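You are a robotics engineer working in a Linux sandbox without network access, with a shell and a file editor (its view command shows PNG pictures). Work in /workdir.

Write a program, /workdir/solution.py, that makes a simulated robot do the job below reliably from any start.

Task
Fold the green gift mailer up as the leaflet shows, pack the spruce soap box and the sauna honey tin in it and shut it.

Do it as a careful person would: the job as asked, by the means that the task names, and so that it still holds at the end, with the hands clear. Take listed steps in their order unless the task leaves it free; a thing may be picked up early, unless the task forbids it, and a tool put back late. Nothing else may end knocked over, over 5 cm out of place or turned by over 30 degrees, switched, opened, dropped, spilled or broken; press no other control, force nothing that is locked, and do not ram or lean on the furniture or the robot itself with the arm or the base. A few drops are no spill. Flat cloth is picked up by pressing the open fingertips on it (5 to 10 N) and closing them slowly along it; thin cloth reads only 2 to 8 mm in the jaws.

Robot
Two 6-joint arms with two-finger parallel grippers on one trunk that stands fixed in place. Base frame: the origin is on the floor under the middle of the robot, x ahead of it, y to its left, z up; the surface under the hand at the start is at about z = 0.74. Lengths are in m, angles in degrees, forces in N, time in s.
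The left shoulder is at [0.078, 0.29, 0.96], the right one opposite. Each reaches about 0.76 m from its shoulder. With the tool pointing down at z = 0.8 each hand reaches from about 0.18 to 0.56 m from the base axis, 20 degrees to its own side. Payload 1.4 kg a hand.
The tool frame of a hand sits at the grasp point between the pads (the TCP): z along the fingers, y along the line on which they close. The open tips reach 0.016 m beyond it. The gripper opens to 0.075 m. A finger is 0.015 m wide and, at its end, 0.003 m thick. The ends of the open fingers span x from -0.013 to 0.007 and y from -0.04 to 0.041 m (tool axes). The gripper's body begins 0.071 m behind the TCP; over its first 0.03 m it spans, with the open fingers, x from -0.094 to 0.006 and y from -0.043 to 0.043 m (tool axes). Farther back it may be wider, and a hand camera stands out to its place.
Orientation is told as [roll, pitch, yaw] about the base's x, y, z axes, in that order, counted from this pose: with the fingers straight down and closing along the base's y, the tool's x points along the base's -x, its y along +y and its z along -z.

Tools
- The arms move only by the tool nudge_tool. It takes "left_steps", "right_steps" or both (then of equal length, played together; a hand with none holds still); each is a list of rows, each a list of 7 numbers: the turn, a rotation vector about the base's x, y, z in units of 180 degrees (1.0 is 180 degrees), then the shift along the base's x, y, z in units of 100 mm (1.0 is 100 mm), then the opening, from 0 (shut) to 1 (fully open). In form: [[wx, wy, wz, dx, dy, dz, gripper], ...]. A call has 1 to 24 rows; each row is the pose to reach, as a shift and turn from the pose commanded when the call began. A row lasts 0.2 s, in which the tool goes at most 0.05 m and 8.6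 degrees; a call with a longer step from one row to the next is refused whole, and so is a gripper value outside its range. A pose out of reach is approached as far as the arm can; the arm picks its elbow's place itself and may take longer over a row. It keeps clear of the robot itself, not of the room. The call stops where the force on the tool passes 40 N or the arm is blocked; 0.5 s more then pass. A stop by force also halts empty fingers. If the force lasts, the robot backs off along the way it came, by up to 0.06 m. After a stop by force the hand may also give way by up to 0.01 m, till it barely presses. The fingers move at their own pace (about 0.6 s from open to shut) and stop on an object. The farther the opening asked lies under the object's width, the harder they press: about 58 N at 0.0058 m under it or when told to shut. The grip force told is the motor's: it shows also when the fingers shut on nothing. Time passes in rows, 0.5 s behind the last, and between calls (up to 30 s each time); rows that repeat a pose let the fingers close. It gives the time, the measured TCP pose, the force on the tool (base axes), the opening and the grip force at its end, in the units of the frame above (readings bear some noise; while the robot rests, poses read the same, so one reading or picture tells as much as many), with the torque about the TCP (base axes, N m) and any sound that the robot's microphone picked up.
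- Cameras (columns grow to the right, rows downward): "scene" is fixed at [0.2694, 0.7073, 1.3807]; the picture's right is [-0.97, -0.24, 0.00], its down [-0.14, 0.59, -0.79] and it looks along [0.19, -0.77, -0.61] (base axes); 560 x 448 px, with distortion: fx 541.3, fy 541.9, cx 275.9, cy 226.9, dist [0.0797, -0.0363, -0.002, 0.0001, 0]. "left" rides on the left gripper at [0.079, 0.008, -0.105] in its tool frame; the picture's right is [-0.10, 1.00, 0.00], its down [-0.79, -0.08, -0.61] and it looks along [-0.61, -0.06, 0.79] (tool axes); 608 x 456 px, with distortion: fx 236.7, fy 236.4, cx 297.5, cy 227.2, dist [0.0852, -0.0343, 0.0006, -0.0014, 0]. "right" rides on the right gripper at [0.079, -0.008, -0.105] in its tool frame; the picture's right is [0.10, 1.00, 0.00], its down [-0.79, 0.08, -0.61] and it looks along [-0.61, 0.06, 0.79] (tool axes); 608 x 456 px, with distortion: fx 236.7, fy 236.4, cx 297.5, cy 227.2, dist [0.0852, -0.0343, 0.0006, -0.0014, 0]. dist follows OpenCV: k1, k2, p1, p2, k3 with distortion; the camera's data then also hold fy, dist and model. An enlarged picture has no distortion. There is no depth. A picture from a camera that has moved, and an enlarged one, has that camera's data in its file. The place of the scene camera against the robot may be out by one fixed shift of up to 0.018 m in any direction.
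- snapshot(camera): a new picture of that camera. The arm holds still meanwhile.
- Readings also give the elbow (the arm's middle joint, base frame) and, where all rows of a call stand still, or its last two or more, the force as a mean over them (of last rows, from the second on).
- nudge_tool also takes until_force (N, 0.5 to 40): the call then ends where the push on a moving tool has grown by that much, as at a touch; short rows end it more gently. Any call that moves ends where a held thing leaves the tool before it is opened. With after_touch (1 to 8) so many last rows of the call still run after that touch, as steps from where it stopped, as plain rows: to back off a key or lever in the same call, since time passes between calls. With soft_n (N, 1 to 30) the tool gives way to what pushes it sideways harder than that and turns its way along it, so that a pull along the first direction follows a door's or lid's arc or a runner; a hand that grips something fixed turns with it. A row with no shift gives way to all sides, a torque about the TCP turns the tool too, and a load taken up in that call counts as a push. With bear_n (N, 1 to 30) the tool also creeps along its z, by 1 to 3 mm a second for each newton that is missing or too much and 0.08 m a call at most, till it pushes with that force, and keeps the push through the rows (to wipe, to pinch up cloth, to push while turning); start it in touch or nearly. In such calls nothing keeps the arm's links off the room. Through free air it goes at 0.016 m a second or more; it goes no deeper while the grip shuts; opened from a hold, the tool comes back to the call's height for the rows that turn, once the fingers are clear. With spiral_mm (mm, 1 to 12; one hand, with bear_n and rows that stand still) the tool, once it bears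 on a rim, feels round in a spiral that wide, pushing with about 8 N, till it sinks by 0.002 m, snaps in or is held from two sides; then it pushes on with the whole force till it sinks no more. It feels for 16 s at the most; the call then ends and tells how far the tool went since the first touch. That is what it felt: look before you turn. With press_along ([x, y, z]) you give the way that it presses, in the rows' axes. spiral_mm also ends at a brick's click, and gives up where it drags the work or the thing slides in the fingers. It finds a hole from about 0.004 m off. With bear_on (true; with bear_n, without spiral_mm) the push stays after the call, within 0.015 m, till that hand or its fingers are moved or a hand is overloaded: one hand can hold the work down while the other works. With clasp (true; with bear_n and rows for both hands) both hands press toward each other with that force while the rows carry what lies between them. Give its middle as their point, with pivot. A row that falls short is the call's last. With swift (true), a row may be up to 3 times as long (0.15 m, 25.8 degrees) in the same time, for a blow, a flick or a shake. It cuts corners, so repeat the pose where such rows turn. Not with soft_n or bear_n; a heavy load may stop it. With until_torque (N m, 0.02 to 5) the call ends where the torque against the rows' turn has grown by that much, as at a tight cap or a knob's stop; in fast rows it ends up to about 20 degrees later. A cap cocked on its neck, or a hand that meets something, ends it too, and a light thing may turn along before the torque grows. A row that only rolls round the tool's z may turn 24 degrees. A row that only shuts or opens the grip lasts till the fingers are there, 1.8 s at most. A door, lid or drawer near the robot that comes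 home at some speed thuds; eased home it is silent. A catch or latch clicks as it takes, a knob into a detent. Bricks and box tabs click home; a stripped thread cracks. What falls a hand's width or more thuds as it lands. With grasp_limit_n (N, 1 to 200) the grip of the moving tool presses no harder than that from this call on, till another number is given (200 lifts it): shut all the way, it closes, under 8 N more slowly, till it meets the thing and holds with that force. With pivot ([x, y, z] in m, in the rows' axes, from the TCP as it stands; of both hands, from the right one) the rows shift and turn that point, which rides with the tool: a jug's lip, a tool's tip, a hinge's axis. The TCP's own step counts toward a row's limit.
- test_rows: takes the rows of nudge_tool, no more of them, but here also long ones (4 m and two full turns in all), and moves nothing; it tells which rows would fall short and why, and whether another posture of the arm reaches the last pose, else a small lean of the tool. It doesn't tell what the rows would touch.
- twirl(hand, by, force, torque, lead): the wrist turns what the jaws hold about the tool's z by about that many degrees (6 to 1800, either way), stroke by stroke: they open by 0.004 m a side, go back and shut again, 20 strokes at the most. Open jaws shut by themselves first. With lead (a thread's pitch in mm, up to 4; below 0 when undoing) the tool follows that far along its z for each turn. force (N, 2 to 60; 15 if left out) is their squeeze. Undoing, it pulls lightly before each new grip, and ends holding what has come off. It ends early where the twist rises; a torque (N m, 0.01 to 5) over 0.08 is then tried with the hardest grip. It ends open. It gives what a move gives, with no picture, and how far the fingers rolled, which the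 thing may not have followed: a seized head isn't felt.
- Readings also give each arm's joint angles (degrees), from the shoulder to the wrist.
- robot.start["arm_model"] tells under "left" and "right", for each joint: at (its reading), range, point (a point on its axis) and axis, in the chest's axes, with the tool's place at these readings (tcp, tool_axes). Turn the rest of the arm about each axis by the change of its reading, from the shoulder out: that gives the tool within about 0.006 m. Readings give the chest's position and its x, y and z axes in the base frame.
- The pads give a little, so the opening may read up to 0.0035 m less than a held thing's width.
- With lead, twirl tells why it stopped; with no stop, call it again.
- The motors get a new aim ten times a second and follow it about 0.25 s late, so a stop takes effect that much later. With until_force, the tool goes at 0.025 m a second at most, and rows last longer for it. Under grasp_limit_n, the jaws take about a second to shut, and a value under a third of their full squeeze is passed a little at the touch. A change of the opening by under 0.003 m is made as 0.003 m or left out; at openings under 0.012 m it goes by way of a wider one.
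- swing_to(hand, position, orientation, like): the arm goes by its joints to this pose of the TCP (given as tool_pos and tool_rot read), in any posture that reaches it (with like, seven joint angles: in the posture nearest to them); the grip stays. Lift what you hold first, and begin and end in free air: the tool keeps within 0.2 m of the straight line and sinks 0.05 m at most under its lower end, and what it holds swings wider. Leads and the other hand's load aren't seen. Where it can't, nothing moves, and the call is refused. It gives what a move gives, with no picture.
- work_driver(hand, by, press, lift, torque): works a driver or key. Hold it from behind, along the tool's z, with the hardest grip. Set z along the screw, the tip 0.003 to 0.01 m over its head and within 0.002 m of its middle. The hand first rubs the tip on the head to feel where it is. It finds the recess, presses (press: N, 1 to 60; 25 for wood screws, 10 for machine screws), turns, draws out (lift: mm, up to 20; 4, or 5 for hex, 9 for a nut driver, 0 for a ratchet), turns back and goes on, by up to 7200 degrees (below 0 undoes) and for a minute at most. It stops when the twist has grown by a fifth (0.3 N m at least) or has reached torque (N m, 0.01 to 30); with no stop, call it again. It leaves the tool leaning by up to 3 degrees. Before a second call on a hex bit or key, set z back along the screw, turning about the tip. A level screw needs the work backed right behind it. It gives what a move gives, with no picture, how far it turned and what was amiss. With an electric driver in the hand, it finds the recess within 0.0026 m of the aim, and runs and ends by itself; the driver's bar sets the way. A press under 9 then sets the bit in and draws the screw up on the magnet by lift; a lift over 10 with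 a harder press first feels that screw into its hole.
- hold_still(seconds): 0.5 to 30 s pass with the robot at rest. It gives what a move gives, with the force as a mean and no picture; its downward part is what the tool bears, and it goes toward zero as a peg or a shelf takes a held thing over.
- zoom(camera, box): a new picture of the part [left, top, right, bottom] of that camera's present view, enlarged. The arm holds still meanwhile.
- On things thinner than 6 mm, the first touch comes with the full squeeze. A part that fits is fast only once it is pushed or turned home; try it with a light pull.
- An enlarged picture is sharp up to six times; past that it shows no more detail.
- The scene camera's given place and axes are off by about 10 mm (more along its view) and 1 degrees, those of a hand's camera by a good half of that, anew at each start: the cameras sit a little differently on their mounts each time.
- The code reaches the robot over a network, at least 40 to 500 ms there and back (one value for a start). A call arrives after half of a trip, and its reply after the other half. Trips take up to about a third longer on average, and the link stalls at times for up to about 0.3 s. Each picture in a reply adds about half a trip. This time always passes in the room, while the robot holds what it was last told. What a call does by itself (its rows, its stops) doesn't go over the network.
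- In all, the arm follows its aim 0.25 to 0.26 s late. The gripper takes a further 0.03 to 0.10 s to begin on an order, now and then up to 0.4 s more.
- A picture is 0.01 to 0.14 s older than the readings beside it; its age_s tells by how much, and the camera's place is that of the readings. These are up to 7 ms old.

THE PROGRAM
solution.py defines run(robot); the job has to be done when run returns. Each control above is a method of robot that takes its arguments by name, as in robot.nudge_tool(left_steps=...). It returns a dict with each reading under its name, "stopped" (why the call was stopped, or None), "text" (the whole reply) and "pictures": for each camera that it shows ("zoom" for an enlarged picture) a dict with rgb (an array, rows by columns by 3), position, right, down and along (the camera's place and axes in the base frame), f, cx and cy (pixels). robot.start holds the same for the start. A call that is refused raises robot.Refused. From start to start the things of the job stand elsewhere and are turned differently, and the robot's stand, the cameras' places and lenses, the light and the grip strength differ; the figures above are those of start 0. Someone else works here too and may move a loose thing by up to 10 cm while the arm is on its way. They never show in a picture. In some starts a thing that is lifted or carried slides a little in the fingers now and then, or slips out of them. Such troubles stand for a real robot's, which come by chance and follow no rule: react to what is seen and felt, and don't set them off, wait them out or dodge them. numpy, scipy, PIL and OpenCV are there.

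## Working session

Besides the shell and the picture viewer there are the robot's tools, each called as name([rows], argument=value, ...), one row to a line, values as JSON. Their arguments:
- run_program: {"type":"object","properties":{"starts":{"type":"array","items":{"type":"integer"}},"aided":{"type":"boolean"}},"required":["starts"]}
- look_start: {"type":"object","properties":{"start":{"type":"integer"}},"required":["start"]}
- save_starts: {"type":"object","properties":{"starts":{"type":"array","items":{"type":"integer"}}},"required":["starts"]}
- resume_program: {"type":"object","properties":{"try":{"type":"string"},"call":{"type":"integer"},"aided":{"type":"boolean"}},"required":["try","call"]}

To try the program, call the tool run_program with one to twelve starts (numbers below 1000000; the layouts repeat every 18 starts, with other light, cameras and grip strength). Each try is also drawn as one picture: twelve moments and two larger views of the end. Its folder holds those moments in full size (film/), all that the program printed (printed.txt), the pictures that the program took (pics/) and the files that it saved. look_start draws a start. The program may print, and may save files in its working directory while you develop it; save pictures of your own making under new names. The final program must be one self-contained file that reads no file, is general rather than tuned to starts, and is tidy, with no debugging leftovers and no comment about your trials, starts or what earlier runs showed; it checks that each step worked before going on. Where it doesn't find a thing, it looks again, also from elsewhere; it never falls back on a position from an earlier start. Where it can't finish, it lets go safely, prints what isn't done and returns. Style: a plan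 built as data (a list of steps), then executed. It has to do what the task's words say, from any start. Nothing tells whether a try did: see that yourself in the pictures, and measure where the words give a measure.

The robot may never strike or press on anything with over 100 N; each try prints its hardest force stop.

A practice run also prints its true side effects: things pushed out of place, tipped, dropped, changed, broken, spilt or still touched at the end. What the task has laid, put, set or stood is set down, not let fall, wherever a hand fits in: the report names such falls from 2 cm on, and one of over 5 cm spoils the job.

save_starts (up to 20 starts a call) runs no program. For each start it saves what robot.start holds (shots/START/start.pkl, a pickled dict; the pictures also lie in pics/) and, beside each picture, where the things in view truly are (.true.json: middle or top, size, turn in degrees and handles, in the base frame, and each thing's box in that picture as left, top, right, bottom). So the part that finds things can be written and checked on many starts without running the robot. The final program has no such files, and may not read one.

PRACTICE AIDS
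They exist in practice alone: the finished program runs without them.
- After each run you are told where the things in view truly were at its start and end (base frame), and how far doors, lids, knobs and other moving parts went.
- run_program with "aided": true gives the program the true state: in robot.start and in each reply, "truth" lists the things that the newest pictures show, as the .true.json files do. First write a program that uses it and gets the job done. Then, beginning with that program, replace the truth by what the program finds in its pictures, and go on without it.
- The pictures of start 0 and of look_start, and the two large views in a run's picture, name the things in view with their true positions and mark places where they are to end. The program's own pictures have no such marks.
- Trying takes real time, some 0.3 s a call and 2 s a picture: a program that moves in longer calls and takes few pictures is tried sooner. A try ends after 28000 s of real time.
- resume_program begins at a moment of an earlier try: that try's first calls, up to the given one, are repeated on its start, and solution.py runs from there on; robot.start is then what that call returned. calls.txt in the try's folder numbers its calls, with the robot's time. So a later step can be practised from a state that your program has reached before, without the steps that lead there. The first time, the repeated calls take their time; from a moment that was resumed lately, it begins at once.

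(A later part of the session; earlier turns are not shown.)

```bash
cd /workdir/dev; cat src/g_job.py | tail -c +28800; cat src/h_plan.py; cat src/f_hands.py; cat src/b_rig.py
```

```text
 def bend_tuck(self):
        """Takes the tuck flap lightly between the jaws and turns it about its crease."""
        self.hold_left_wall()

        def at(lid, tuck, opening=0):
            return Pose(on_tuck(lid, tuck, 24) - 8 * V, leaning(RIGHT, OUTWARD, (OUTWARD, 18), (FRONTWARD, lid + tuck)),
                        opening)

        self.approach(RIGHT, at(0, 0, 70).but((0, -140, -20)), 150, {'lid': 4, 'tuck': 3})
        now = self.angles['lid'], self.angles['tuck']
        self.must(RIGHT, at(*now, 70).but(-90 * V), at(*now, 70))
        self.check(np.linalg.norm(self.miss(RIGHT)) < 20, 'the fingers have met the tuck flap')
        self.must(RIGHT, *[at(*now, opening) for opening in (45, 25, 10, 0, 0)], grasp_limit_n=12)
        self.check(self.width(RIGHT) > 0.8, 'the tuck flap is not in the jaws')
        self.must(RIGHT, *[at(lid, tuck) for lid, tuck in ((-4, 25), (-8, 50), (-12, 72), (-17, 93)) if tuck > now[1]])
        self.must(RIGHT, at(-8, 70), at(-4, 52), at(-4, 52, 20))
        self.must(RIGHT, at(-4, 52, 42), grasp_limit_n=200)
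        self.withdraw(RIGHT, 60)
        self.angles.update(lid=-2, tuck=45)
        self.look(RIGHT, {'lid': 4, 'tuck': 6}, 5, [{'tuck': 0}])
        self.check(self.angles['tuck'] > 25, 'the tuck flap has sprung back')

    def view_lid(self):
        """Looks along the lid's hinge to see how far lid and tuck flap are turned."""
        guesses = [{'lid': lid, 'tuck': 58 if lid < 60 else 143 - 0.6 * lid} for lid in range(-6, 91, 8)]
        self.approach(RIGHT, Pose((-8, -135, 125), leaning(RIGHT, OUTWARD, (OUTWARD, 38)), 74), 0,
                      {'lid': 5, 'tuck': 4}, guesses)

    def open_lid(self):
        """Lifts a lid that has sprung half open back to upright, by a finger under its tuck flap."""
        self.hold_left_wall()
        R = leaning(RIGHT, OUTWARD, (OUTWARD, 35), (FRONTWARD, 35))
        lid, tuck = self.angles['lid'], self.angles['tuck']
        poses = [Pose(on_tuck(a, tuck, 36, -8) * (1, 0, 1) - 45 * V, R) for a in np.linspace(lid + 8, -45, 9)]
        self.check(self.travel(RIGHT, poses[0].but((-45, -60, 20)), 150), 'the lid is out of reach')
        self.must(RIGHT, poses[0].but(-45 * U), *poses, *poses[-2:2:-1], step=20)
        self.must(RIGHT, poses[3].but(-90 * V))
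        self.angles.update(lid=0)
        self.view_lid()

    def lid_finger(self, point, lean, opening, push=None):
        return Pose(point, leaning(RIGHT, OUTWARD, (OUTWARD, 25), (FRONTWARD, lean)), opening, -U, push, corner=7)

    def lead_tuck(self):
        """The jaws lead the tuck flap down behind the front wall. The flap is bent no further than it must be,
        since its spring is what holds the lid."""
        def at(lid, tuck, behind=2):
            lean = np.interp(lid + tuck / 2, (22, 80, 108, 122), (10, 27, 22, 31))
            push = np.interp(lid, (40, 56), (2.5, 0.5)) * (behind < 5) * unit(LID_HINGE - on_tuck(lid, tuck, 35))
            return self.lid_finger(on_tuck(lid, tuck, 35, behind), lean, 39, push)

        lid, tuck = self.angles['lid'], self.angles['tuck']
        if self.tip(RIGHT)[1] < -100:
            self.must(RIGHT, at(lid, tuck, 46).but(-150 * V))
        self.must(RIGHT, at(lid, tuck, 46), at(lid, tuck, 13))
        self.must(RIGHT, at(lid + 3, tuck + 4), *[at(*both) for both in ((8, 64), (16, 78), (25, 92), (33, 102))], step=10)
        self.push_on(RIGHT, [at(*both) for both in ((39, 106), (44, 109), (49, 111), (53, 112), (57, 112), (60, 111),
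                                                     (63, 110), (66, 108), (69, 106))])

    def shut(self):
        """Leads the tuck flap in, unless it is in already, and presses the lid home with the flank of a finger."""
        if 25 < self.angles['lid'] < 70:
            self.open_lid()
        if self.angles['lid'] < 70:
            self.hold_left_wall()
            self.lead_tuck()
        else:
            self.travel(RIGHT, self.lid_finger((-56, LID_HINGE[1], 100), 35, 42), 125)
        for u, height, force in ((-56, 71, 1), (-64, 72, 2), (-66, 58, 3), (-66, 44, 5), (-66, 40, 9)):
            self.must(RIGHT, self.lid_finger((u, LID_HINGE[1], height), 35, 42, -force * UP), step=10)
        self.withdraw(RIGHT)
        self.angles.update(lid=90, tuck=90)
        self.park(LEFT, 230)
        self.must(RIGHT, self.pose[RIGHT].but(point=vec(-90, -130, 120)))
        self.view_lid()
        self.check(self.angles['lid'] > 85, 'the lid has not stayed shut')


# ---------------------------------------------------------------- the plan
PLAN = [
    ('find the mailer and the tray', Job.survey),
    ('choose a place for folding the walls', Job.choose_bench, (376, -105, -22)),
    ('slide the blank there', Job.slide_blank),
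    ('raise the front wall', Job.raise_front),
    ('fold the back wall up', Job.fold_back),
    ('fold the front wall up', Job.fold_front),
    ('choose a place for folding the ears', Job.choose_bench, (405, -105, -13)),
    ('turn the right back ear in', Job.fold_ear, RIGHT, 'back'),
    ('turn the right front ear in', Job.fold_ear, RIGHT, 'front'),
    ('turn the left back ear in', Job.fold_ear, LEFT, 'back'),
    ('turn the left front ear in', Job.fold_ear, LEFT, 'front'),
    ('set the back wall square', Job.square_back),
    ('choose a place for rolling the left side', Job.choose_bench, (400, -105, -13), (-42, 246, 0), (-12, 246, 0)),
    ('roll the left side over its ears', Job.roll_side, LEFT),
    ('choose a place for packing', Job.choose_bench, (396, -95, -9)),
    ('roll the right side over its ears', Job.roll_side, RIGHT),
    ('pack the spruce soap box', Job.pack, SOAP, 12, -35),
    ('pack the sauna honey tin', Job.pack, TIN, -2, 31),
    ('choose a place for shutting the lid', Job.choose_bench, (386, -70, -8)),
    ('fold the right wing of the lid', Job.fold_wing, RIGHT),
    ('fold the left wing of the lid', Job.fold_wing, LEFT),
    ('fold the tuck flap', Job.bend_tuck),
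    ('shut the lid', Job.shut),
]
TRIES = 4


def attempt(job, what, step, *arguments):
    """Does one step of the plan, again after a trouble; tells whether it worked."""
    for _ in range(TRIES):
        try:
            step(job, *arguments)
            return True
        except (Trouble, job.robot.Refused) as trouble:
            print(f'Trouble in the step "{what}": {trouble}.')
            job.let_go()
    return False


def run(robot):
    job = Job(robot)
    for number, step in enumerate(PLAN):
        if not attempt(job, *step):
            for hand in NAME:
                job.park(hand, 230)
            print('Not done: ' + '; '.join(what for what, *_ in PLAN[number:]) + '.')
            return
    print('The mailer is folded, packed and shut.')


# ---------------------------------------------------------------- moves that the steps share
class Hands(Tracker):
    """Looking before touching, holding the mailer, and letting it go."""

    def __init__(self, robot):
        super().__init__(robot)
        self.holding = dict.fromkeys(NAME)
        self.bench = None

    def check(self, fine, trouble):
        if not fine:
            raise Trouble(trouble)

    def must(self, hand, *poses, **options):
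        self.check(self.go(hand, *poses, **options), f'the {NAME[hand]} arm did not get through its move')

    def settle(self, hand, pose):
        """Goes to a pose and makes up for what the readings show to be amiss; gives the shift that this took."""
        shift = np.zeros(3)
        self.must(hand, pose, step=15)
        for _ in range(3):
            miss = pose.point - self.tip(hand)
            if np.linalg.norm(miss) < 2:
                break
            shift = shift + 0.7 * np.clip(miss, -8, 8)
            self.must(hand, pose.but(shift))
        return shift

    def push_on(self, hand, poses):
        """Pushes through poses one by one, making up for how far the finger has given way; gives that shift."""
        shift = np.zeros(3)
        for pose in poses:
            shift = np.clip(shift + np.clip(0.8 * (self.miss(hand) - shift), -8, 8) * (1, 0, 1), -20, 20)
            self.must(hand, pose.but(shift), step=10)
        return shift

    def touch_down(self, hand, pose, heights, **options):
        """Lowers a hand over a pose through heights till it bears on something; gives that height."""
        for height in heights:
            self.must(hand, pose.but(height * UP), step=8, **options)
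            if self.force(hand)[2] > 7:
                break
        return height

    def easiest(self, hand, poses, places, enough=16):
        """The first of these poses that the arm reaches well with the mailer at all these places, else the best."""
        return max(poses, key=lambda pose: min(enough, *(ease(hand, place @ pose.tool) for place in places)))

    def park(self, hand, aside=180):
        """Takes a hand aside, to where it sees the whole mailer."""
        self.release(hand)
        poses = [Pose((u, aside * hand, 135), leaning(hand, camera, (OUTWARD, 20)), 70)
                 for camera in (125, 155) for u in (-20, 20, 60, -60)]
        self.travel(hand, self.easiest(hand, poses, [self.work]), 125)

    def inspect(self, hand, loose=None, guesses=(), moved=3.0):
        """Looks at the mailer from aside; again if it was far from its place, and if need be with the other hand."""
        for hand in (hand, hand, -hand, hand):
            self.park(hand)
            before = self.tip(hand)
            if self.look(hand, loose, moved, guesses) and np.linalg.norm(self.tip(hand) - before) < 45:
                return
        raise Trouble('the mailer is not to be seen')

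    def approach(self, hand, pose, height, loose=None, guesses=()):
        """Travels to a pose and looks from there, and again if the mailer was not where it was thought to be."""
        self.release(hand)
        inspected = False
        for _ in range(4):
            self.check(self.travel(hand, pose, height), f'the {NAME[hand]} hand does not get to the mailer')
            before = self.tip(hand)
            if not self.look(hand, loose, guesses=guesses) and not inspected:
                self.inspect(hand, loose, guesses, 20)
                inspected = True
            elif np.linalg.norm(self.tip(hand) - before) < 15:
                return
        raise Trouble('the mailer does not keep its place')

    def withdraw(self, hand, distance=80):
        pose = self.here(hand) if hand in self.adrift else self.pose[hand].but(push=None)
        self.go(hand, pose, pose.but(-distance * pose.R[:, 2]))

    def release(self, hand):
        if self.holding[hand] == 'front wall':
            pose = self.pose[hand].but(push=None)
            self.go(hand, pose, pose.but(opening=20), pose.but(opening=40))
        elif self.holding[hand]:
            self.go(hand, self.pose[hand].but(point=self.tip(hand) + 9 * UP, push=None))
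        if self.holding[hand]:
            self.withdraw(hand, 40 if 'flap' in self.holding[hand] else 90)
        self.holding[hand] = None

    def pin(self, hand, what, point, R, opening, force, loose=None):
        """Presses the fingertips on a point of the mailer, and stays."""
        lowest = min(R[2] @ (x, side * (opening / 2 + 3), 0) for x in (-8, 7) for side in (-1, 1))
        pose, push = Pose(point - lowest * UP, R, opening), 0.5 * force
        self.approach(hand, pose.but(-28 * R[:, 2]), point[2] + 75, loose)
        if not opening:
            pose = pose.but(self.settle(hand, pose.but(7 * UP)))
        self.must(hand, pose.but(6 * UP), pose.but(UP), step=8)
        self.holding[hand] = what
        if 'flap' in what:
            self.angles.update(base=0, back=self.angles['back'] + self.angles['base'])
        for _ in range(4):
            self.must(hand, pose.but(push=-push * UP))
            self.check(abs(self.tip(hand)[2] - pose.point[2]) < 14, f'the fingers have missed the {what}')
            lack = force - self.force(hand)[2]
            if lack < 3:
                break
            push += 0.5 * lack
        self.check(lack < force / 2, f'the {what} is not held down')

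    def off_bench(self):
        """How far the mailer lies from its working place, as a share of what is allowed."""
        off = self.bench.inv @ self.work
        return max(np.linalg.norm(off.t / (12, 12 if off.t[1] > 0 else 18, 1)), abs(off.yaw) / 4)

    def take_front(self, hand):
        if self.holding[-hand] or hand * self.tool(-hand).t[1] > -140:
            self.park(-hand)
        walled = self.angles[NAME[hand] + ' outer'] > 60
        pose = Pose((-55, hand * 32, 35) if walled else (-55, hand * 38, 30), leaning(hand, OUTWARD, (OUTWARD, 42)), 42)
        self.approach(hand, pose.but(-60 * pose.R[:, 2]), 95, {'back': 4})
        self.must(hand, pose)
        self.must(hand, *[pose.but(opening=opening) for opening in (25, 10, 0, 0)], grasp_limit_n=200)
        self.holding[hand] = 'front wall'
        self.check(0.8 < self.width(hand) < 9, 'the front wall is not in the jaws')
        self.angles['front'] = 90
        self.pose[hand] = pose.but(UP * (self.tip(hand)[2] - pose.point[2]), opening=0)

    def hold_front(self, hand):
        """Takes the front wall with one hand, draws the mailer to its working place and bears down on it."""
        if self.holding[hand] != 'front wall' or hand in self.adrift:
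            self.take_front(hand)
        if self.off_bench() > 1.2:
            if self.tip(-hand)[2] < 110:
                self.park(-hand)
            self.shift_work(self.bench)
            self.must(hand, self.pose[hand].but(push=None), step=15)
        if self.pose[hand].push is None:
            self.must(hand, self.pose[hand].but(push=-12 * UP))

    def let_go(self):
        """Frees both hands from whatever they touch."""
        for hand in sorted(NAME, key=lambda hand: bool(self.holding[hand])):
            if hand in self.pose and not self.holding[hand] and self.tip(hand)[2] < 215:
                pose = self.here(hand)
                self.go(hand, pose.but(opening=min(75, max(30, self.width(hand) + 8))), grasp_limit_n=200)
                self.withdraw(hand, np.clip(130 - self.tip(hand)[2], 40, 90))
            self.release(hand)


# ---------------------------------------------------------------- moving
class Trouble(Exception):
    """A step did not go as it should."""


class Pose:
    """A fingertip at a point, with tool axes R. With finger (a direction) it is the pad on that side,
    else the middle between the pads; push is the force that it is to bring to bear."""

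    def __init__(self, point, R, opening=0.0, finger=None, push=None, corner=0.0):
        self.point, self.R, self.opening, self.finger = np.asarray(point, float), R, opening, finger
        self.push, self.corner = push, corner

    def but(self, shift=(0, 0, 0), **changes):
        other = Pose(self.point + shift, self.R, self.opening, self.finger, self.push, self.corner)
        other.__dict__.update(changes)
        return other

    def moved(self, frame):
        return self.but(point=frame(self.point), R=frame.R @ self.R)

    @property
    def tip(self):
        side = 0 if self.finger is None else np.sign(self.R[:, 1] @ self.finger)
        return vec(self.corner, side * self.opening / 2, 16)

    @property
    def tool(self):
        return Frame(self.R, self.point - self.R @ self.tip)


class Arms:
    """Moves the hands through poses that are given in the axes of self.work."""

    def __init__(self, robot):
        self.robot, self.reading = robot, robot.start
        self.work = Frame()
        self.aim = {h: self.read(h) for h in NAME}
        self.opening = {h: min(75.0, self.width(h)) for h in NAME}
        self.pose, self.adrift, self.clicks = {}, set(), 0
        self.lead = {h: np.zeros(6) for h in NAME}

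    def read(self, hand):
        R = Rotation.from_euler('xyz', self.reading[NAME[hand] + '_tool_rot'], degrees=True).as_matrix()
        return Frame(R @ np.diag([-1.0, 1, -1]), 1000 * np.array(self.reading[NAME[hand] + '_tool_pos']))

    def width(self, hand):
        return 1000 * self.reading[NAME[hand] + '_grip_width']

    def grip(self, hand):
        return self.reading[NAME[hand] + '_grip_force']

    def force(self, hand):
        return self.work.R.T @ self.reading[NAME[hand] + '_ft_force']

    def as_read(self, hand, tool):
        return tool

    def as_true(self, hand, tool):
        return tool

    def tool(self, hand):
        """Where the tool is, in the work's axes."""
        return self.work.inv @ self.as_true(hand, self.read(hand))

    def tip(self, hand):
        return self.tool(hand)(self.pose[hand].tip)

    def miss(self, hand):
        """How far the fingertip is from its point; under load it gives way by more than the readings show."""
        tip = self.pose[hand].tip
        lag = self.work.R.T @ (self.aim[hand](tip) - self.read(hand)(tip))
        return self.pose[hand].point - self.tip(hand) + 0.4 * lag

    def command(self, hand, pose, before):
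        """What to ask of the arm, coming from the command before, so that it gets to a pose."""
        tool = self.as_read(hand, self.work @ pose.tool)
        if pose.push is not None:
            tool = loaded(hand, tool, tool(pose.tip), self.work.R @ pose.push)
        tool = within_reach(hand, tool, pose.tip)
        q, q_before = joints(hand, tool), joints(hand, before)
        if q is None or q_before is None:
            return tool
        self.lead[hand] = np.clip(2 * self.lead[hand] + q - q_before, -DRAG, DRAG)
        return arm_at(hand, q + self.lead[hand])[0]

    def move(self, paths, step=40.0, swing=8.0, carrying=False, **options):
        """Plays {hand: poses} together; tells whether they were played to their end. Card that slides out
        of the jaws stops a call too: unless the hand is carrying, the rest is then played on."""
        count = max(map(len, paths.values()))
        goals = {}
        for hand, poses in paths.items():
            goals[hand], before = [], self.aim[hand]
            for pose in poses:
                before = self.command(hand, pose, before)
                goals[hand].append((before, pose.opening))
            goals[hand] += goals[hand][-1:] * (count - len(poses))
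            self.pose[hand] = poses[-1]
        held = {hand: [(self.aim[hand], self.opening[hand])] * count for hand in NAME}
        done = stops = 0
        while done < count:
            rows = self.rows({hand: path[done:] for hand, path in goals.items()}, step, swing)[:24]
            if self.play(rows, options):
                done += sum(ends for _, ends in rows)
                continue
            stops += 1
            slid = re.search(r'row (\d+).*held thing', self.reading['stopped'] or '')
            if carrying or not slid or stops > 4:
                return False
            done += sum(ends for _, ends in rows[:int(slid[1]) - 1])
            goals = {**held, **goals}
        return True

    def rows(self, goals, step, swing):
        """Short rows from the present commands through goals, each with whether it ends at one."""
        rows, now = [], {hand: (self.aim[hand], self.opening[hand]) for hand in goals}
        for goal in (dict(zip(goals, at_once)) for at_once in zip(*goals.values())):
            legs = {h: (goal[h][0].t - now[h][0].t, turn_of(goal[h][0].R @ now[h][0].R.T)) for h in goal}
            count = max(1, *(int(np.ceil(max(np.linalg.norm(d) / step, np.linalg.norm(w) / swing)))
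                             for d, w in legs.values()))
            for k in np.arange(1, count + 1) / count:
                rows.append(({h: (Frame(turn(w, k) @ now[h][0].R, now[h][0].t + k * d),
                                  now[h][1] + k * (goal[h][1] - now[h][1])) for h, (d, w) in legs.items()}, k == 1))
            now = goal
        return rows

    def play(self, rows, options):
        steps = {NAME[h] + '_steps': [[*map(float, turn_of(row[h][0].R @ self.aim[h].R.T) / 180),
                                       *map(float, (row[h][0].t - self.aim[h].t) / 100),
                                       float(np.clip(row[h][1] / 75, 0, 1))] for row, _ in rows]
                 for h in rows[0][0]}
        self.reading = self.robot.nudge_tool(**steps, **options)
        for hand, (tool, opening) in rows[-1][0].items():
            self.aim[hand], self.opening[hand] = tool, opening
        self.clicks += str(self.reading.get('heard')).count('click')
        short = any('reach' in key for key in self.reading)
        for hand in NAME if self.reading['stopped'] else rows[0][0] if short else ():
            self.aim[hand] = self.read(hand)
            self.adrift.add(hand)
        return not (self.reading['stopped'] or short)

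    def go(self, hand, *poses, **options):
        return self.move({hand: list(poses)}, **options)

    def here(self, hand):
        tool = self.work.inv @ self.as_true(hand, self.aim[hand])
        return Pose(tool(vec(0, 0, 16)), tool.R, self.opening[hand])

    def travel(self, hand, pose, height):
        """Up to a height, across, and down to a pose."""
        way = [p.but(UP * max(0, height - p.point[2]), push=None) for p in (self.here(hand), pose)]
        if hand in self.adrift and self.go(hand, *way):
            self.aim[hand] = arm_at(hand, joints(hand, self.read(hand)) + self.lead[hand])[0]
            self.adrift.discard(hand)
            way = []
        return self.go(hand, *way, pose)
```

```bash
cd /workdir/dev; cat src/a_geo.py src/d_track.py; cat x0.py; cat lg.sh res.sh sum.sh
```

```text
import re

import cv2
import numpy as np
from scipy.optimize import least_squares
from scipy.spatial.transform import Rotation

# Lengths are in mm, angles in degrees and forces in N. The mailer's own axes are
# U (from the front wall to the lid), V (to its left) and UP, from the middle of its base.
U, V, UP = np.eye(3)
LEFT, RIGHT = 1, -1
NAME = {LEFT: 'left', RIGHT: 'right'}
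TABLE = 740.0
BACKWARD, OUTWARD, FRONTWARD = 0, 90, 180


def vec(*a):
    return np.array(a, float)


def unit(v):
    return np.asarray(v, float) / np.linalg.norm(v)


def sin(a):
    return np.sin(np.radians(a))


def cos(a):
    return np.cos(np.radians(a))


def heading(a):
    return vec(cos(a), sin(a), 0)


def turn(axis, angle=1.0):
    """Rotation matrix about an axis."""
    return cv2.Rodrigues(np.radians(np.asarray(axis, float) * angle))[0]


def turn_of(R):
    """Rotation vector of a matrix, in degrees."""
    return Rotation.from_matrix(R).as_rotvec(degrees=True)


def attitude(camera, *leans):
    """Tool axes: fingers down and the camera toward a heading, then leant by (heading, angle) pairs."""
    x = heading(camera)
    R = np.column_stack([x, np.cross(-UP, x), -UP])
    for toward, angle in leans:
        R = turn(heading(toward + 90), angle) @ R
    return R


def leaning(hand, camera, *leans):
    """The same with the headings of the left hand, which are mirrored for the right one."""
    return attitude(hand * camera, *[(hand * toward, angle) for toward, angle in leans])


class Frame:
    """A rigid placement."""

    def __init__(self, R=np.eye(3), t=np.zeros(3)):
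        self.R, self.t = np.asarray(R, float), np.asarray(t, float)

    def __call__(self, p):
        return np.asarray(p, float) @ self.R.T + self.t

    def __matmul__(self, other):
        return Frame(self.R @ other.R, self(other.t))

    @property
    def inv(self):
        return Frame(self.R.T, -self.R.T @ self.t)

    @property
    def yaw(self):
        return np.degrees(np.arctan2(self.R[1, 0], self.R[0, 0]))


def on_table(x, y, yaw, z=TABLE):
    return Frame(turn(UP, yaw), vec(x, y, z))


# ---------------------------------------------------------------- the arms
SHOULDER = {LEFT: vec(60, 300, 960), RIGHT: vec(60, -300, 960)}
UPPER_ARM, FOREARM, WRIST, TOOL, TOOL_SIDE, ELBOW_ZERO = 264.0, 252.2, 73.9, 166.4, 43.7, 13.76
JOINT_LOW, JOINT_HIGH = vec(-148, -88, 25, -88, 2, -118), vec(173, 118, 175, 88, 178, 118)
SAG = vec(0, 0.1, 0.06, 0.7, 1.9, 0.8)                      # degrees per N m that the readings miss
DRAG = vec(0.05, 0.22, 0.17, 0.7, 0.62, 0.85)               # degrees by which friction holds a joint back
GIVE = SAG + np.degrees(1 / vec(280, 300, 250, 35, 13, 8))  # degrees per N m in all


def joints(hand, tool):
    """Joint angles that give a tool frame, or None."""
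    x, _, z = tool.R.T
    w = tool.t - TOOL * z - TOOL_SIDE * x - SHOULDER[hand]
    swing = np.degrees(np.arctan2(w[1], w[0]))
    out, across = heading(swing), heading(swing + 90)
    pitch = np.degrees(np.arctan2(z @ out, z[2])) % 360
    r, h = np.hypot(w[0], w[1]) - 20 - WRIST * sin(pitch), w[2] - WRIST * cos(pitch)
    c = (r * r + h * h - UPPER_ARM ** 2 - FOREARM ** 2) / (2 * UPPER_ARM * FOREARM)
    if abs(c) > 1:
        return None
    bend = np.degrees(np.arccos(c))
    q2 = np.degrees(np.arctan2(r, h) - np.arctan2(FOREARM * sin(bend), UPPER_ARM + FOREARM * c))
    x0 = out * cos(pitch) - UP * sin(pitch)
    roll = np.degrees(np.arctan2(x @ np.cross(z, x0), x @ x0))
    side = np.degrees(np.arcsin(np.clip(z @ across, -1, 1)))
    return vec(-hand * swing, q2, bend + ELBOW_ZERO, pitch - q2 - bend - ELBOW_ZERO, 90 + hand * side, -hand * roll)


def arm_at(hand, q):
    """Tool frame, and a point on and the axis of each joint."""
    out, across = heading(-hand * q[0]), heading(90 - hand * q[0])

    def way(a):
        return out * sin(a) + UP * cos(a)

    pitch, side = q[1] + q[2] + q[3], hand * (q[4] - 90)
    p2 = SHOULDER[hand] + 20 * out
    p3 = p2 + UPPER_ARM * way(q[1])
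    p4 = p3 + FOREARM * way(q[1] + q[2] - ELBOW_ZERO)
    w = p4 + WRIST * way(pitch)
    z, x0 = way(pitch) * cos(side) + across * sin(side), way(pitch + 90)
    x = x0 * cos(q[5]) - hand * np.cross(z, x0) * sin(q[5])
    tool = Frame(np.column_stack([x, np.cross(z, x), z]), w + TOOL * z + TOOL_SIDE * x)
    points = np.array([SHOULDER[hand], p2, p3, p4, w, w])
    return tool, points, np.array([-hand * UP, across, across, across, -hand * x0, -hand * z])


def ease(hand, tool):
    """How far a tool frame keeps the joints from their limits, and the hand from the robot's body."""
    q = joints(hand, tool)
    corners = tool([(x, y, z) for x, w, z in ((-94, 50, -85), (6, 60, -70), (102, 22, -116)) for y in (-w, w)])
    stand = np.linalg.norm(np.maximum(corners[:, ::2] - (134, 844), 0), axis=1).min() - 36
    shoulder = np.linalg.norm((corners - SHOULDER[hand])[:, :2], axis=1).min() - 45
    return -99.0 if q is None else min((q - JOINT_LOW).min(), (JOINT_HIGH - q).min(), min(stand, shoulder) / 1.5)


def within_reach(hand, tool, tip):
    """A tool frame, leant about its tip toward the shoulder where the wrist would not bend so far."""
    toward = np.cross(UP, unit((SHOULDER[hand] - tool.t) * (1, 1, 0)))
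    for _ in range(30):
        q = joints(hand, tool)
        if q is not None and q[3] < JOINT_HIGH[3]:
            break
        R = turn(toward, 1) @ tool.R
        tool = Frame(R, tool(tip) - R @ tip)
    return tool


def loaded(hand, tool, at, force):
    """The command that makes the soft arm push with a force at a point while the tool stays where it is."""
    q = joints(hand, tool)
    if q is None:
        return tool
    _, points, axes = arm_at(hand, q)
    return arm_at(hand, q + GIVE * (np.cross(axes, at - points) @ force) / 1000)[0]


# ---------------------------------------------------------------- the mailer
CARD = 3.0
LID_HINGE = vec(54, 20, 62.2)


def blank():
    """Panels of the flat blank: name -> (parent, point on the crease, way from the crease, outline).
    The base and the back wall have no parent: either may rise from the table at the crease between them."""
    def box(u0, u1, v):
        return [(u0, -v), (u1, -v), (u1, v), (u0, v)]

    corner = [(252 + 20 * sin(a), 52.5 + 20 * cos(a)) for a in (0, 22.5, 45, 67.5, 90)]
    tuck = [(219, 72.5), *corner, *[(u, -v) for u, v in corner[::-1]], (219, -72.5)]
    notch = [(-114 + 10 * sin(a), 10 * cos(a)) for a in range(0, 181, 45)]
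    panels = {'base': (None, (54, 0), -U, box(-54, 54, 88)),
              'front': ('base', (-54, 0), -U, [(-114, -85), (-54, -85), (-54, 85), (-114, 85), *notch]),
              'back': (None, (54, 0), U, box(54, 114.7, 85)),
              'lid': ('back', (114.7, 0), U, box(114.7, 219, 77.5)),
              'tuck': ('lid', (219, 0), U, tuck)}
    ear = [(112, 85), (110.5, 109), (97, 135), (61.5, 135), (57, 130), (56, 85)]
    wing = [(116, 77.5), (118, 90), (124, 101), (134, 111), (146, 121), (159, 130), (192, 130), (210, 77.5)]
    inner = [(48, 156), (48, 214.5), (36, 214.5), (36, 218.5), (19, 218.5), (19, 214.5)]
    for s, side in NAME.items():
        for name, parent, v, outline in (
                ('front ear', 'front', 85, [(-u, v) for u, v in ear]), ('back ear', 'back', 85, ear),
                ('wing', 'lid', 77.5, wing),
                ('outer', 'base', 88.2, [(-54.5, 88.2), (54.5, 88.2), (54.5, 149.3), (-54.5, 149.3)]),
                ('top', side + ' outer', 149.3, [(-50.5, 149.3), (50.5, 149.3), (50.5, 156), (-50.5, 156)]),
                ('inner', side + ' top', 156, inner + [(-u, v) for u, v in inner[::-1]])):
            panels[f'{side} {name}'] = (parent, (0, s * v), s * V, [(u, s * v) for u, v in outline])
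    return panels


PANELS = blank()


def folded(angles):
    """Where each panel has gone from its place in the flat blank, for these crease angles."""
    frames = {}
    for name, (parent, point, way, _) in PANELS.items():
        R, p = turn(np.cross(way, UP), angles.get(name, 0.0)), vec(*point, CARD / 2)
        frames[name] = frames.get(parent, Frame()) @ Frame(R, p - R @ p)
    return frames


def outlines(angles):
    """The panels' outlines at these crease angles."""
    return [frame(np.pad(PANELS[name][3], ((0, 0), (0, 1)))) for name, frame in folded(angles).items()]


def polar(hinge, way, angle, radius, behind=0.0):
    """The point at a radius on a flap that lay along way from its hinge and has turned up by an angle."""
    return np.asarray(hinge, float) + radius * (way * cos(angle) + UP * sin(angle)) - behind * onward(way, angle)


def onward(way, angle):
    """The direction in which that flap turns on."""
    return UP * cos(angle) - way * sin(angle)


def on_tuck(lid, tuck, radius, behind=0.0):
    """The point at a radius on the tuck flap of the erected box, at these crease angles."""
    return polar(polar(LID_HINGE, U, 90 + lid, 104.3), U, 90 + lid + tuck, radius, behind)


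# ---------------------------------------------------------------- knowing where the hands and the mailer are
ARM_DOUBT = vec(1, 1.8, 1.8, 2.5, 2, 4, 0.5, 0.5, 0.8, 0.8, 1.5)     # joint zeros, tool tilt, tool shift
LOOK_DOUBT = vec(1.6, 1.6, 1.3, 0.35, 0.35, 0.3)                     # what these leave unexplained
ARM_PART = {LEFT: slice(0, 11), RIGHT: slice(11, 22)}
MAILER_PART = slice(22, 25)
TIP = vec(0, 0, 16)


def sag(hand, q):
    tool, points, axes = arm_at(hand, q)
    masses = ((0.8, tool((-30, 0, -100)), 6), (0.5, points[4], 4), (1.0, points[2:4].mean(0), 3),
              (1.2, points[1:3].mean(0), 2))
    return SAG * sum(-9.81e-3 * m * np.cross(axes, c - points)[:, 2] * (np.arange(6) < n) for m, c, n in masses)


def nudged(tool, by):
    """A tool frame shifted, and turned about its tip."""
    R = turn(by[3:]) @ tool.R
    return Frame(R, tool(TIP) + by[:3] - R @ TIP)


def true_tool(hand, q, errors, rest):
    """Where the tool is at the joint angles q (with their sag), given the arm's errors."""
    return nudged(arm_at(hand, q + errors[:6])[0] @ Frame(turn(vec(*errors[6:8], 0)), errors[8:]), rest)


class Tracker(Arms):
    """Arms that learn their own errors, the mailer's place and its creases from the hands' pictures."""

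    def __init__(self, robot):
        super().__init__(robot)
        self.state = np.zeros(25)
        self.doubt = np.diag(np.r_[ARM_DOUBT, ARM_DOUBT, 0, 0, 0] ** 2)
        self.rest = {h: np.zeros(6) for h in NAME}
        first = {h: View(robot.start['pictures'][NAME[h]]) for h in NAME}
        self.gain = {h: np.clip(190 / np.percentile(first[h].bright, 90), 1, 3) for h in NAME}
        self.mount = {h: self.read(h).inv @ first[h].camera for h in NAME}
        self.mount_errors = {h: [] for h in NAME}
        self.angles, self.view, self.share = dict.fromkeys(PANELS, 0.0), None, 0.0

    def as_true(self, hand, tool):
        q = joints(hand, tool)
        if q is None:
            return tool
        return true_tool(hand, q + sag(hand, q), self.state[ARM_PART[hand]], self.rest[hand])

    def as_read(self, hand, tool):
        errors = self.state[ARM_PART[hand]]
        q = joints(hand, nudged(tool, -self.rest[hand]) @ Frame(turn(vec(*errors[6:8], 0)), errors[8:]).inv)
        return tool if q is None else arm_at(hand, q - errors[:6] - sag(hand, q))[0]

    def picture(self, hand):
        """A new view from a hand, with the joint angles at which it was taken."""
        view = View(self.robot.snapshot(camera=NAME[hand])['pictures'][NAME[hand]], self.gain[hand])
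        view.hand = hand
        view.q = joints(hand, view.camera @ self.mount[hand].inv)
        if view.q is None:
            raise Trouble(f'the {NAME[hand]} arm is stretched too far to tell where it looks')
        view.q = view.q + sag(hand, view.q)
        if self.width(hand) > 55:
            error = mount_error(view, self.mount[hand], self.width(hand))
            self.mount_errors[hand] += [] if error is None else [error]
        return view

    def eye(self, view, state=None, rest=None):
        """Where the camera of a view truly was."""
        hand, errors = view.hand, self.mount_errors[view.hand]
        mount = remounted(self.mount[hand], np.median(errors, 0)) if errors else self.mount[hand]
        state, rest = self.state if state is None else state, self.rest[hand] if rest is None else rest
        return true_tool(hand, view.q, state[ARM_PART[hand]], rest) @ mount

    def fit(self, view, place, angles, loose, moved):
        """Fits the mailer's rim in a view, beginning at a place and crease angles. loose tells how unsure
        the angles are and moved how unsure the place is. Gives the share of the rim that fits, and the result."""
        prior = np.r_[self.state[:22], place, np.zeros(6), [angles.get(name, 0.0) for name in loose]]
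        doubt = np.diag(np.r_[np.zeros(22), moved, moved, moved / 2, LOOK_DOUBT, list(loose.values())] ** 2)
        doubt[:25, :25] += self.doubt
        root = np.linalg.inv(np.linalg.cholesky(doubt))

        def unpack(x):
            return self.eye(view, x, x[25:31]).inv @ on_table(*x[MAILER_PART]), {**angles, **dict(zip(loose, x[31:]))}

        used = np.r_[ARM_PART[view.hand], 22:len(prior)]
        x, information = prior.copy(), root.T @ root
        for reach in (28, 20, 14, 9, 6, 4, 3):
            seen, now = unpack(x)
            points, owners, pixels, normals, tried = match_rim(view, seen, now, reach)
            if len(points) < 25:
                return 0.0, None
            shape = placed(points, owners, now)

            def misses(seen, shape):
                return np.sum((view.project(seen(shape)) - pixels) * normals, 1)

            base, slopes = misses(seen, shape), np.zeros((len(points), len(x)))
            for k in used:
                other, bent = unpack(x + 0.05 * (np.arange(len(x)) == k))
                slopes[:, k] = (misses(other, placed(points, owners, bent) if k > 30 else shape) - base) / 0.05
            change = np.zeros(len(x))
            for _ in range(6):
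                weights = 1 / (1 + ((base + slopes @ change) / (reach / 4)) ** 2) / max(1.5, reach / 2) ** 2
                information = root.T @ root + slopes.T @ (slopes * weights[:, None])
                change = np.linalg.solve(information, root.T @ root @ (prior - x) - slopes.T @ (weights * base))
            x += change
        share = np.sum(np.abs(base + slopes @ change) < 1.5) / max(tried, 40)
        return share, (x, np.linalg.inv(information), unpack(x)[1])

    def accept(self, view, result):
        x, doubt, self.angles = result
        self.state, self.doubt, self.rest[view.hand] = x[:25], doubt[:25, :25], x[25:31]
        self.work = on_table(*x[MAILER_PART])

    def search(self, view, seeds, angles):
        """The place at which the mailer covers the green of a view best."""
        eye, shape = self.eye(view).inv, outlines(angles)

        def climb(place, steps):
            best = view.cover(eye @ on_table(*place), shape)
            for step in steps:
                for _ in range(6):
                    tries = [place + way * step * vec(1, 1, 0.4) for way in np.vstack([np.eye(3), -np.eye(3)])]
                    scores = [view.cover(eye @ on_table(*p), shape) for p in tries]
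                    if max(scores) <= best:
                        break
                    best, place = max(scores), tries[int(np.argmax(scores))]
            return best, tuple(place)

        rough = sorted((climb(np.asarray(seed, float), (40, 20)) for seed in seeds), reverse=True)
        return np.array(max(climb(np.array(place), (10, 5, 2.5)) for _, place in rough[:3])[1])

    def look(self, hand, loose=None, moved=3.0, guesses=()):
        """Takes a picture and brings the mailer's place up to date, and the angles of the loose creases (each
        with how unsure it is), beginning at the guess that suits the picture best. Tells whether it was found."""
        self.view = view = self.picture(hand)
        place, loose = self.state[MAILER_PART], loose or {}
        angles = max(({**self.angles, **guess} for guess in [*guesses, {}]),
                     key=lambda angles: view.cover(self.eye(view).inv @ self.work, outlines(angles)))
        share, result = self.fit(view, place, angles, loose, moved) if moved < 50 else (0.0, None)
        if share < 0.7:
            turns = range(-30, 31, 30) if moved < 150 else range(-180, 180, 30)
            seeds = [place + (dx, dy, a) for dx, dy in ((0, 0), (70, 0), (-70, 0), (0, 70), (0, -70)) for a in turns]
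            again = self.fit(view, self.search(view, seeds, angles), angles, loose, 25.0)
            share, result = again if again[0] > max(share + 0.1, 0.65) else (share, result)
        elif np.abs((result[0][MAILER_PART] - place) * (1, 1, 2)).max() > 3 * max(moved, 2):
            again = self.fit(view, result[0][MAILER_PART], angles, loose, 25.0)
            share, result = again if again[0] > share - 0.03 else (share, result)
        self.share = share
        if share > 0.5:
            self.accept(view, result)
        return share > 0.5

    def stands_out(self, name, *others):
        """Whether the last picture shows green beyond the mailer, where a flap would be at one of these angles."""
        seen = self.eye(self.view).inv @ self.work
        beyond = cv2.dilate(silhouette(self.view, seen, self.angles), np.ones((13, 13))) == 0
        patches = [self.view.greenness[beyond & (silhouette(self.view, seen, {**self.angles, name: angle}) > 0)]
                   for angle in others]
        return any(len(patch) > 100 and np.mean(patch > 0.13) > 0.7 for patch in patches)

    def shift_work(self, frame):
        """Takes note that the hands are moving the mailer to a place."""
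        self.work, self.state[MAILER_PART] = frame, (*frame.t[:2], frame.yaw)
        self.doubt[MAILER_PART, MAILER_PART] += np.diag([10.0, 10, 5]) ** 2


import builtins,pickle,sys
from PIL import Image
np.set_printoptions(precision=1,suppress=True,linewidth=200)
def print(*a):
    with open('log.txt','a') as f: builtins.print(*a,file=f)
TN={'front wall':'front','back wall':'back','lid':'lid','tuck flap':'tuck'}
for _s in ('left','right'):
    for _a,_b in (('front ear','front ear'),('back ear','back ear'),('outer wall','outer'),('wall top','top'),('inner wall','inner'),('lid wing','wing')): TN[f'{_s} {_a}']=f'{_s} {_b}'
def ab(k): return 'S' if k=='base' else k[0].upper() if ' ' not in k else ''.join(w[0] for w in k.split())
def thing(r,n): return next((t for t in r.get('truth',[]) if t['name']==n),None)
def ff(a): return ','.join(f'{round(x):d}' for x in a)
class X(Job):
    def truth(s): return getattr(s,'tr',s.reading)
    def true_angles(s): return {TN[t['name'][18:]]:t['now'] for t in s.truth().get('truth',[]) if 'now' in t and t['name'][18:] in TN}
    def st(s):
        old=s.__dict__.setdefault('old',{}); o=''
        for k,v in sorted(s.true_angles().items()):
            if abs(v-old.get(k,0))>1.9: old[k]=v; o+=f' {ab(k)}={v:.0f}'
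        for n,k in (('green gift mailer','M'),('spruce soap box','SOAP'),('sauna honey tin','TIN'),('small order tray','TRAY')):
            m=thing(s.truth(),n)
            if m:
                v=np.r_[np.array(m['centre'])*1000-(0,0,741),(m['yaw']+90*(k=='M')+180)%360-180,m['tilt']]
                if np.abs(v-old.get(k,0)).max()>(2.5 if k=='M' else 6): old[k]=v; o+=f' {k}({ff(v)})'
        return o
    def who(s):
        f=sys._getframe(2); n=[]
        while f and f.f_code.co_name not in('attempt','run'):
            if f.f_code.co_name not in('move','go','must','carry','look'): n.append(f.f_code.co_name)
            f=f.f_back
        return '<'.join(n[:2])
    def play(s,rows,options):
        ok=super().play(rows,options); s.tr=s.reading
        with open('plays.pkl','ab') as f: pickle.dump((s.robot.n,dict(s.aim),{k:v for k,v in s.reading.items() if k not in('pictures','text')},options,set(s.adrift),list(rows[0][0])),f)
        if s.reading.get('heard'): print('   SOUND',s.reading['heard'])
        if not ok: print('   !',str(s.reading['stopped'])[:130],[str(v)[:130] for k,v in s.reading.items() if 'reach' in k])
        return ok
    def move(s,paths,**k):
        ok=super().move(paths,**k)
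        print(s.robot.n,s.who(),*[f"{NAME[h][0]} {ff(s.tip(h))} e{ff(s.tip(h)-s.pose[h].point)} F{ff(s.force(h))} g{s.width(h):.0f}/{s.grip(h):.1f}" for h in paths],'|'+s.st()); s.save()
        return ok
    def picture(s,hand):
        r=s.robot; s.tr=r.snapshot(camera=NAME[hand]); p=s.tr['pictures'][NAME[hand]]
        pickle.dump((hand,p,s.reading,s.tr.get('truth'),{k:getattr(s,k) for k in('state','doubt','rest','mount','mount_errors','angles','gain')}),open(f'look{r.n:03d}.pkl','wb')); s.nl=r.n
        class R: snapshot=staticmethod(lambda camera:s.tr)
        s.robot=R
        try: return super().picture(hand)
        finally: s.robot=r
    def look(s,hand,loose=None,*a,**k):
        t=s.tool(hand)(TIP); ok=super().look(hand,loose,*a,**k); o=s.st()
        if s.truth().get('truth') and s.who()[:6] not in('survey','pack'): s.scene()
        T=s.true_angles(); print(f'{s.nl}  look {NAME[hand][0]} {s.share:.2f} d{ff(s.tool(hand)(TIP)-t)} W{ff(s.state[22:])}',*[f"{ab(n)}={s.angles[n]:.0f}/{T.get(n,np.nan):.0f}" for n in loose or {}],'|'+o+s.st())
        return ok
    def look_for(s,th,*a,**k):
        p=super().look_for(th,*a,**k); t=thing(s.truth(),th.name)
        print(f'{s.nl}  find',th.name[:6],p and ff([*p.t[:2],p.yaw]),t and ff([*np.array(t['centre'][:2])*1000,t['yaw']]),'|'+s.st()); return p
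    def scene(s):
        s.tr=s.robot.snapshot(camera='scene'); s.sc=s.tr['pictures']['scene']; Image.fromarray(s.sc['rgb']).save(f's{s.robot.n:03d}.jpg'); return s.sc
    def shot(s,name,at=(0,0,30),size=450):
        c=s.sc if hasattr(s,'sc') else s.scene(); d=s.work(at)/1000-c['position']; z=d@c['along']; u=c['cx']+c['f']*(d@c['right'])/z; v=c['cy']+c['f']*(d@c['down'])/z
        w=min(280,c['f']*size/2000/z); h=w*0.8; u=np.clip(u,w,560-w); v=np.clip(v,h,448-h)
        s.tr=s.robot.zoom(camera='scene',box=[int(u-w),int(v-h),int(u+w),int(v+h)]); Image.fromarray(s.tr['pictures']['zoom']['rgb']).save(name+'.png')
    def let_go(s):
        s.shot(f't{s.robot.n:03d}'); super().let_go(); s.shot(f't{s.robot.n:03d}')
    def save(s):
        d={k:v for k,v in s.__dict__.items() if k not in('robot','tr','sc','view')}|{'reading':{k:v for k,v in s.reading.items() if k not in('pictures','text')},'seen_at':{t.name:p for t,p in s.seen_at.items()},'over_box':set()}
        with open('states.pkl','ab') as f: pickle.dump((s.robot.n,d),f)
    def ckpt(s,k):
        s.save()
        print(f'== ckpt {k} call {s.robot.n} t={s.reading["clock"]} {PLAN[k][0]} |',*[f'{ab(k)}={v:.0f}' for k,v in sorted(s.old.items()) if k in PANELS],ff(s.old.get('M',())))
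class Count:
    def __init__(s,r,n=0): s.r=r; s.n=n; s.start=r.start; s.Refused=r.Refused
    def __getattr__(s,k):
        def f(**a): s.n+=1; return getattr(s.r,k)(**a)
        return f
class _P(pickle.Pickler):
    def reducer_override(s,o):
        if type(o).__name__ in('Frame','Pose','View'): return dict,([('__c',type(o).__name__),*o.__dict__.items()],)
        return NotImplemented
pickle.dump=lambda o,f:_P(f).dump(o)
def revive(o):
    if isinstance(o,dict):
        d={k:revive(v) for k,v in o.items() if k!='__c'}
        if '__c' not in o: return d
        x=object.__new__(globals()[o['__c']]); x.__dict__=d; return x
    return type(o)(map(revive,o)) if isinstance(o,(list,tuple)) else o
LAST=99; CK=None
def run(robot):
    global CK
    if robot.start['clock']<1: CK=None
    if CK:
        import base64; b=object.__new__(X); b.__dict__=revive(pickle.loads(base64.b64decode(CK[2]))); b.robot=Count(robot,CK[1]); b.over_box=set(); b.seen_at={t:b.seen_at.get(t.name) for t in(SOAP,TIN)}
    else: b=X(Count(robot))
    for k in range(int(CK[0])+1 if CK else 0,min(len(PLAN),LAST+1)):
        if not attempt(b,*PLAN[k]): print('FAILED',k,PLAN[k][0]); return
        if PLAN[k][1] is Job.choose_bench: print('bench',ff([*b.bench.t[:2],b.bench.yaw]),'tray',b.tray and ff([*b.tray.t[:2],b.tray.yaw]))
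        else: b.ckpt(k)
    b.shot('end'); print('DONE')
# sh lg.sh run from to : log lines
sed -n "$2,$3p" /workdir/runs/$1/log.txt | grep -v -E "${4:-(let_go|travel|withdraw|release|take_front).* \|$}" | sed -E 's/<[a-z_]+//; s/ \|$//; s/\/0\.[0-2]( |$)/ /' | cut -c1-200
# sh res.sh rundir stage [call] : append checkpoint to solution.py; plan goes on at stage+1
python3 - "$@" <<'P'
import sys,base64,re,pickle
d='/workdir/runs/'+sys.argv[1]; n=int(sys.argv[3] if len(sys.argv)>3 else re.search(rf'== ckpt {sys.argv[2]} call (\d+)',open(d+'/log.txt').read())[1])
f=open(d+'/states.pkl','rb'); S={}
try:
    while 1: k,v=pickle.load(f); S[k]=v
except EOFError: pass
open('/workdir/solution.py','a').write(f"\nCK=({sys.argv[2]!r},{n},{base64.b64encode(pickle.dumps(S[n]))!r})\n"); print(sys.argv[1],'call',n)
P
# sh sum.sh : one summary per run of the last batch
cd /workdir; p=$(ls -d runs/* | tail -1 | sed 's/_start.*//'); [ -n "$1" ] && p=runs/$1; date
for d in ${p}_*; do echo "# $d $(tail -1 $d/calls.txt)"; grep -A30 Traceback $d/printed.txt | tail -4; grep -n -E "^Trouble|FAILED|DONE|   ! " $d/log.txt | grep -v "row [12] .*held thing" | sed 's/Trouble in the step//' | cut -c1-170 | head -12; grep "== ckpt" $d/log.txt | tail -1 | sed "s,.*|,," | cut -c1-150; done
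```

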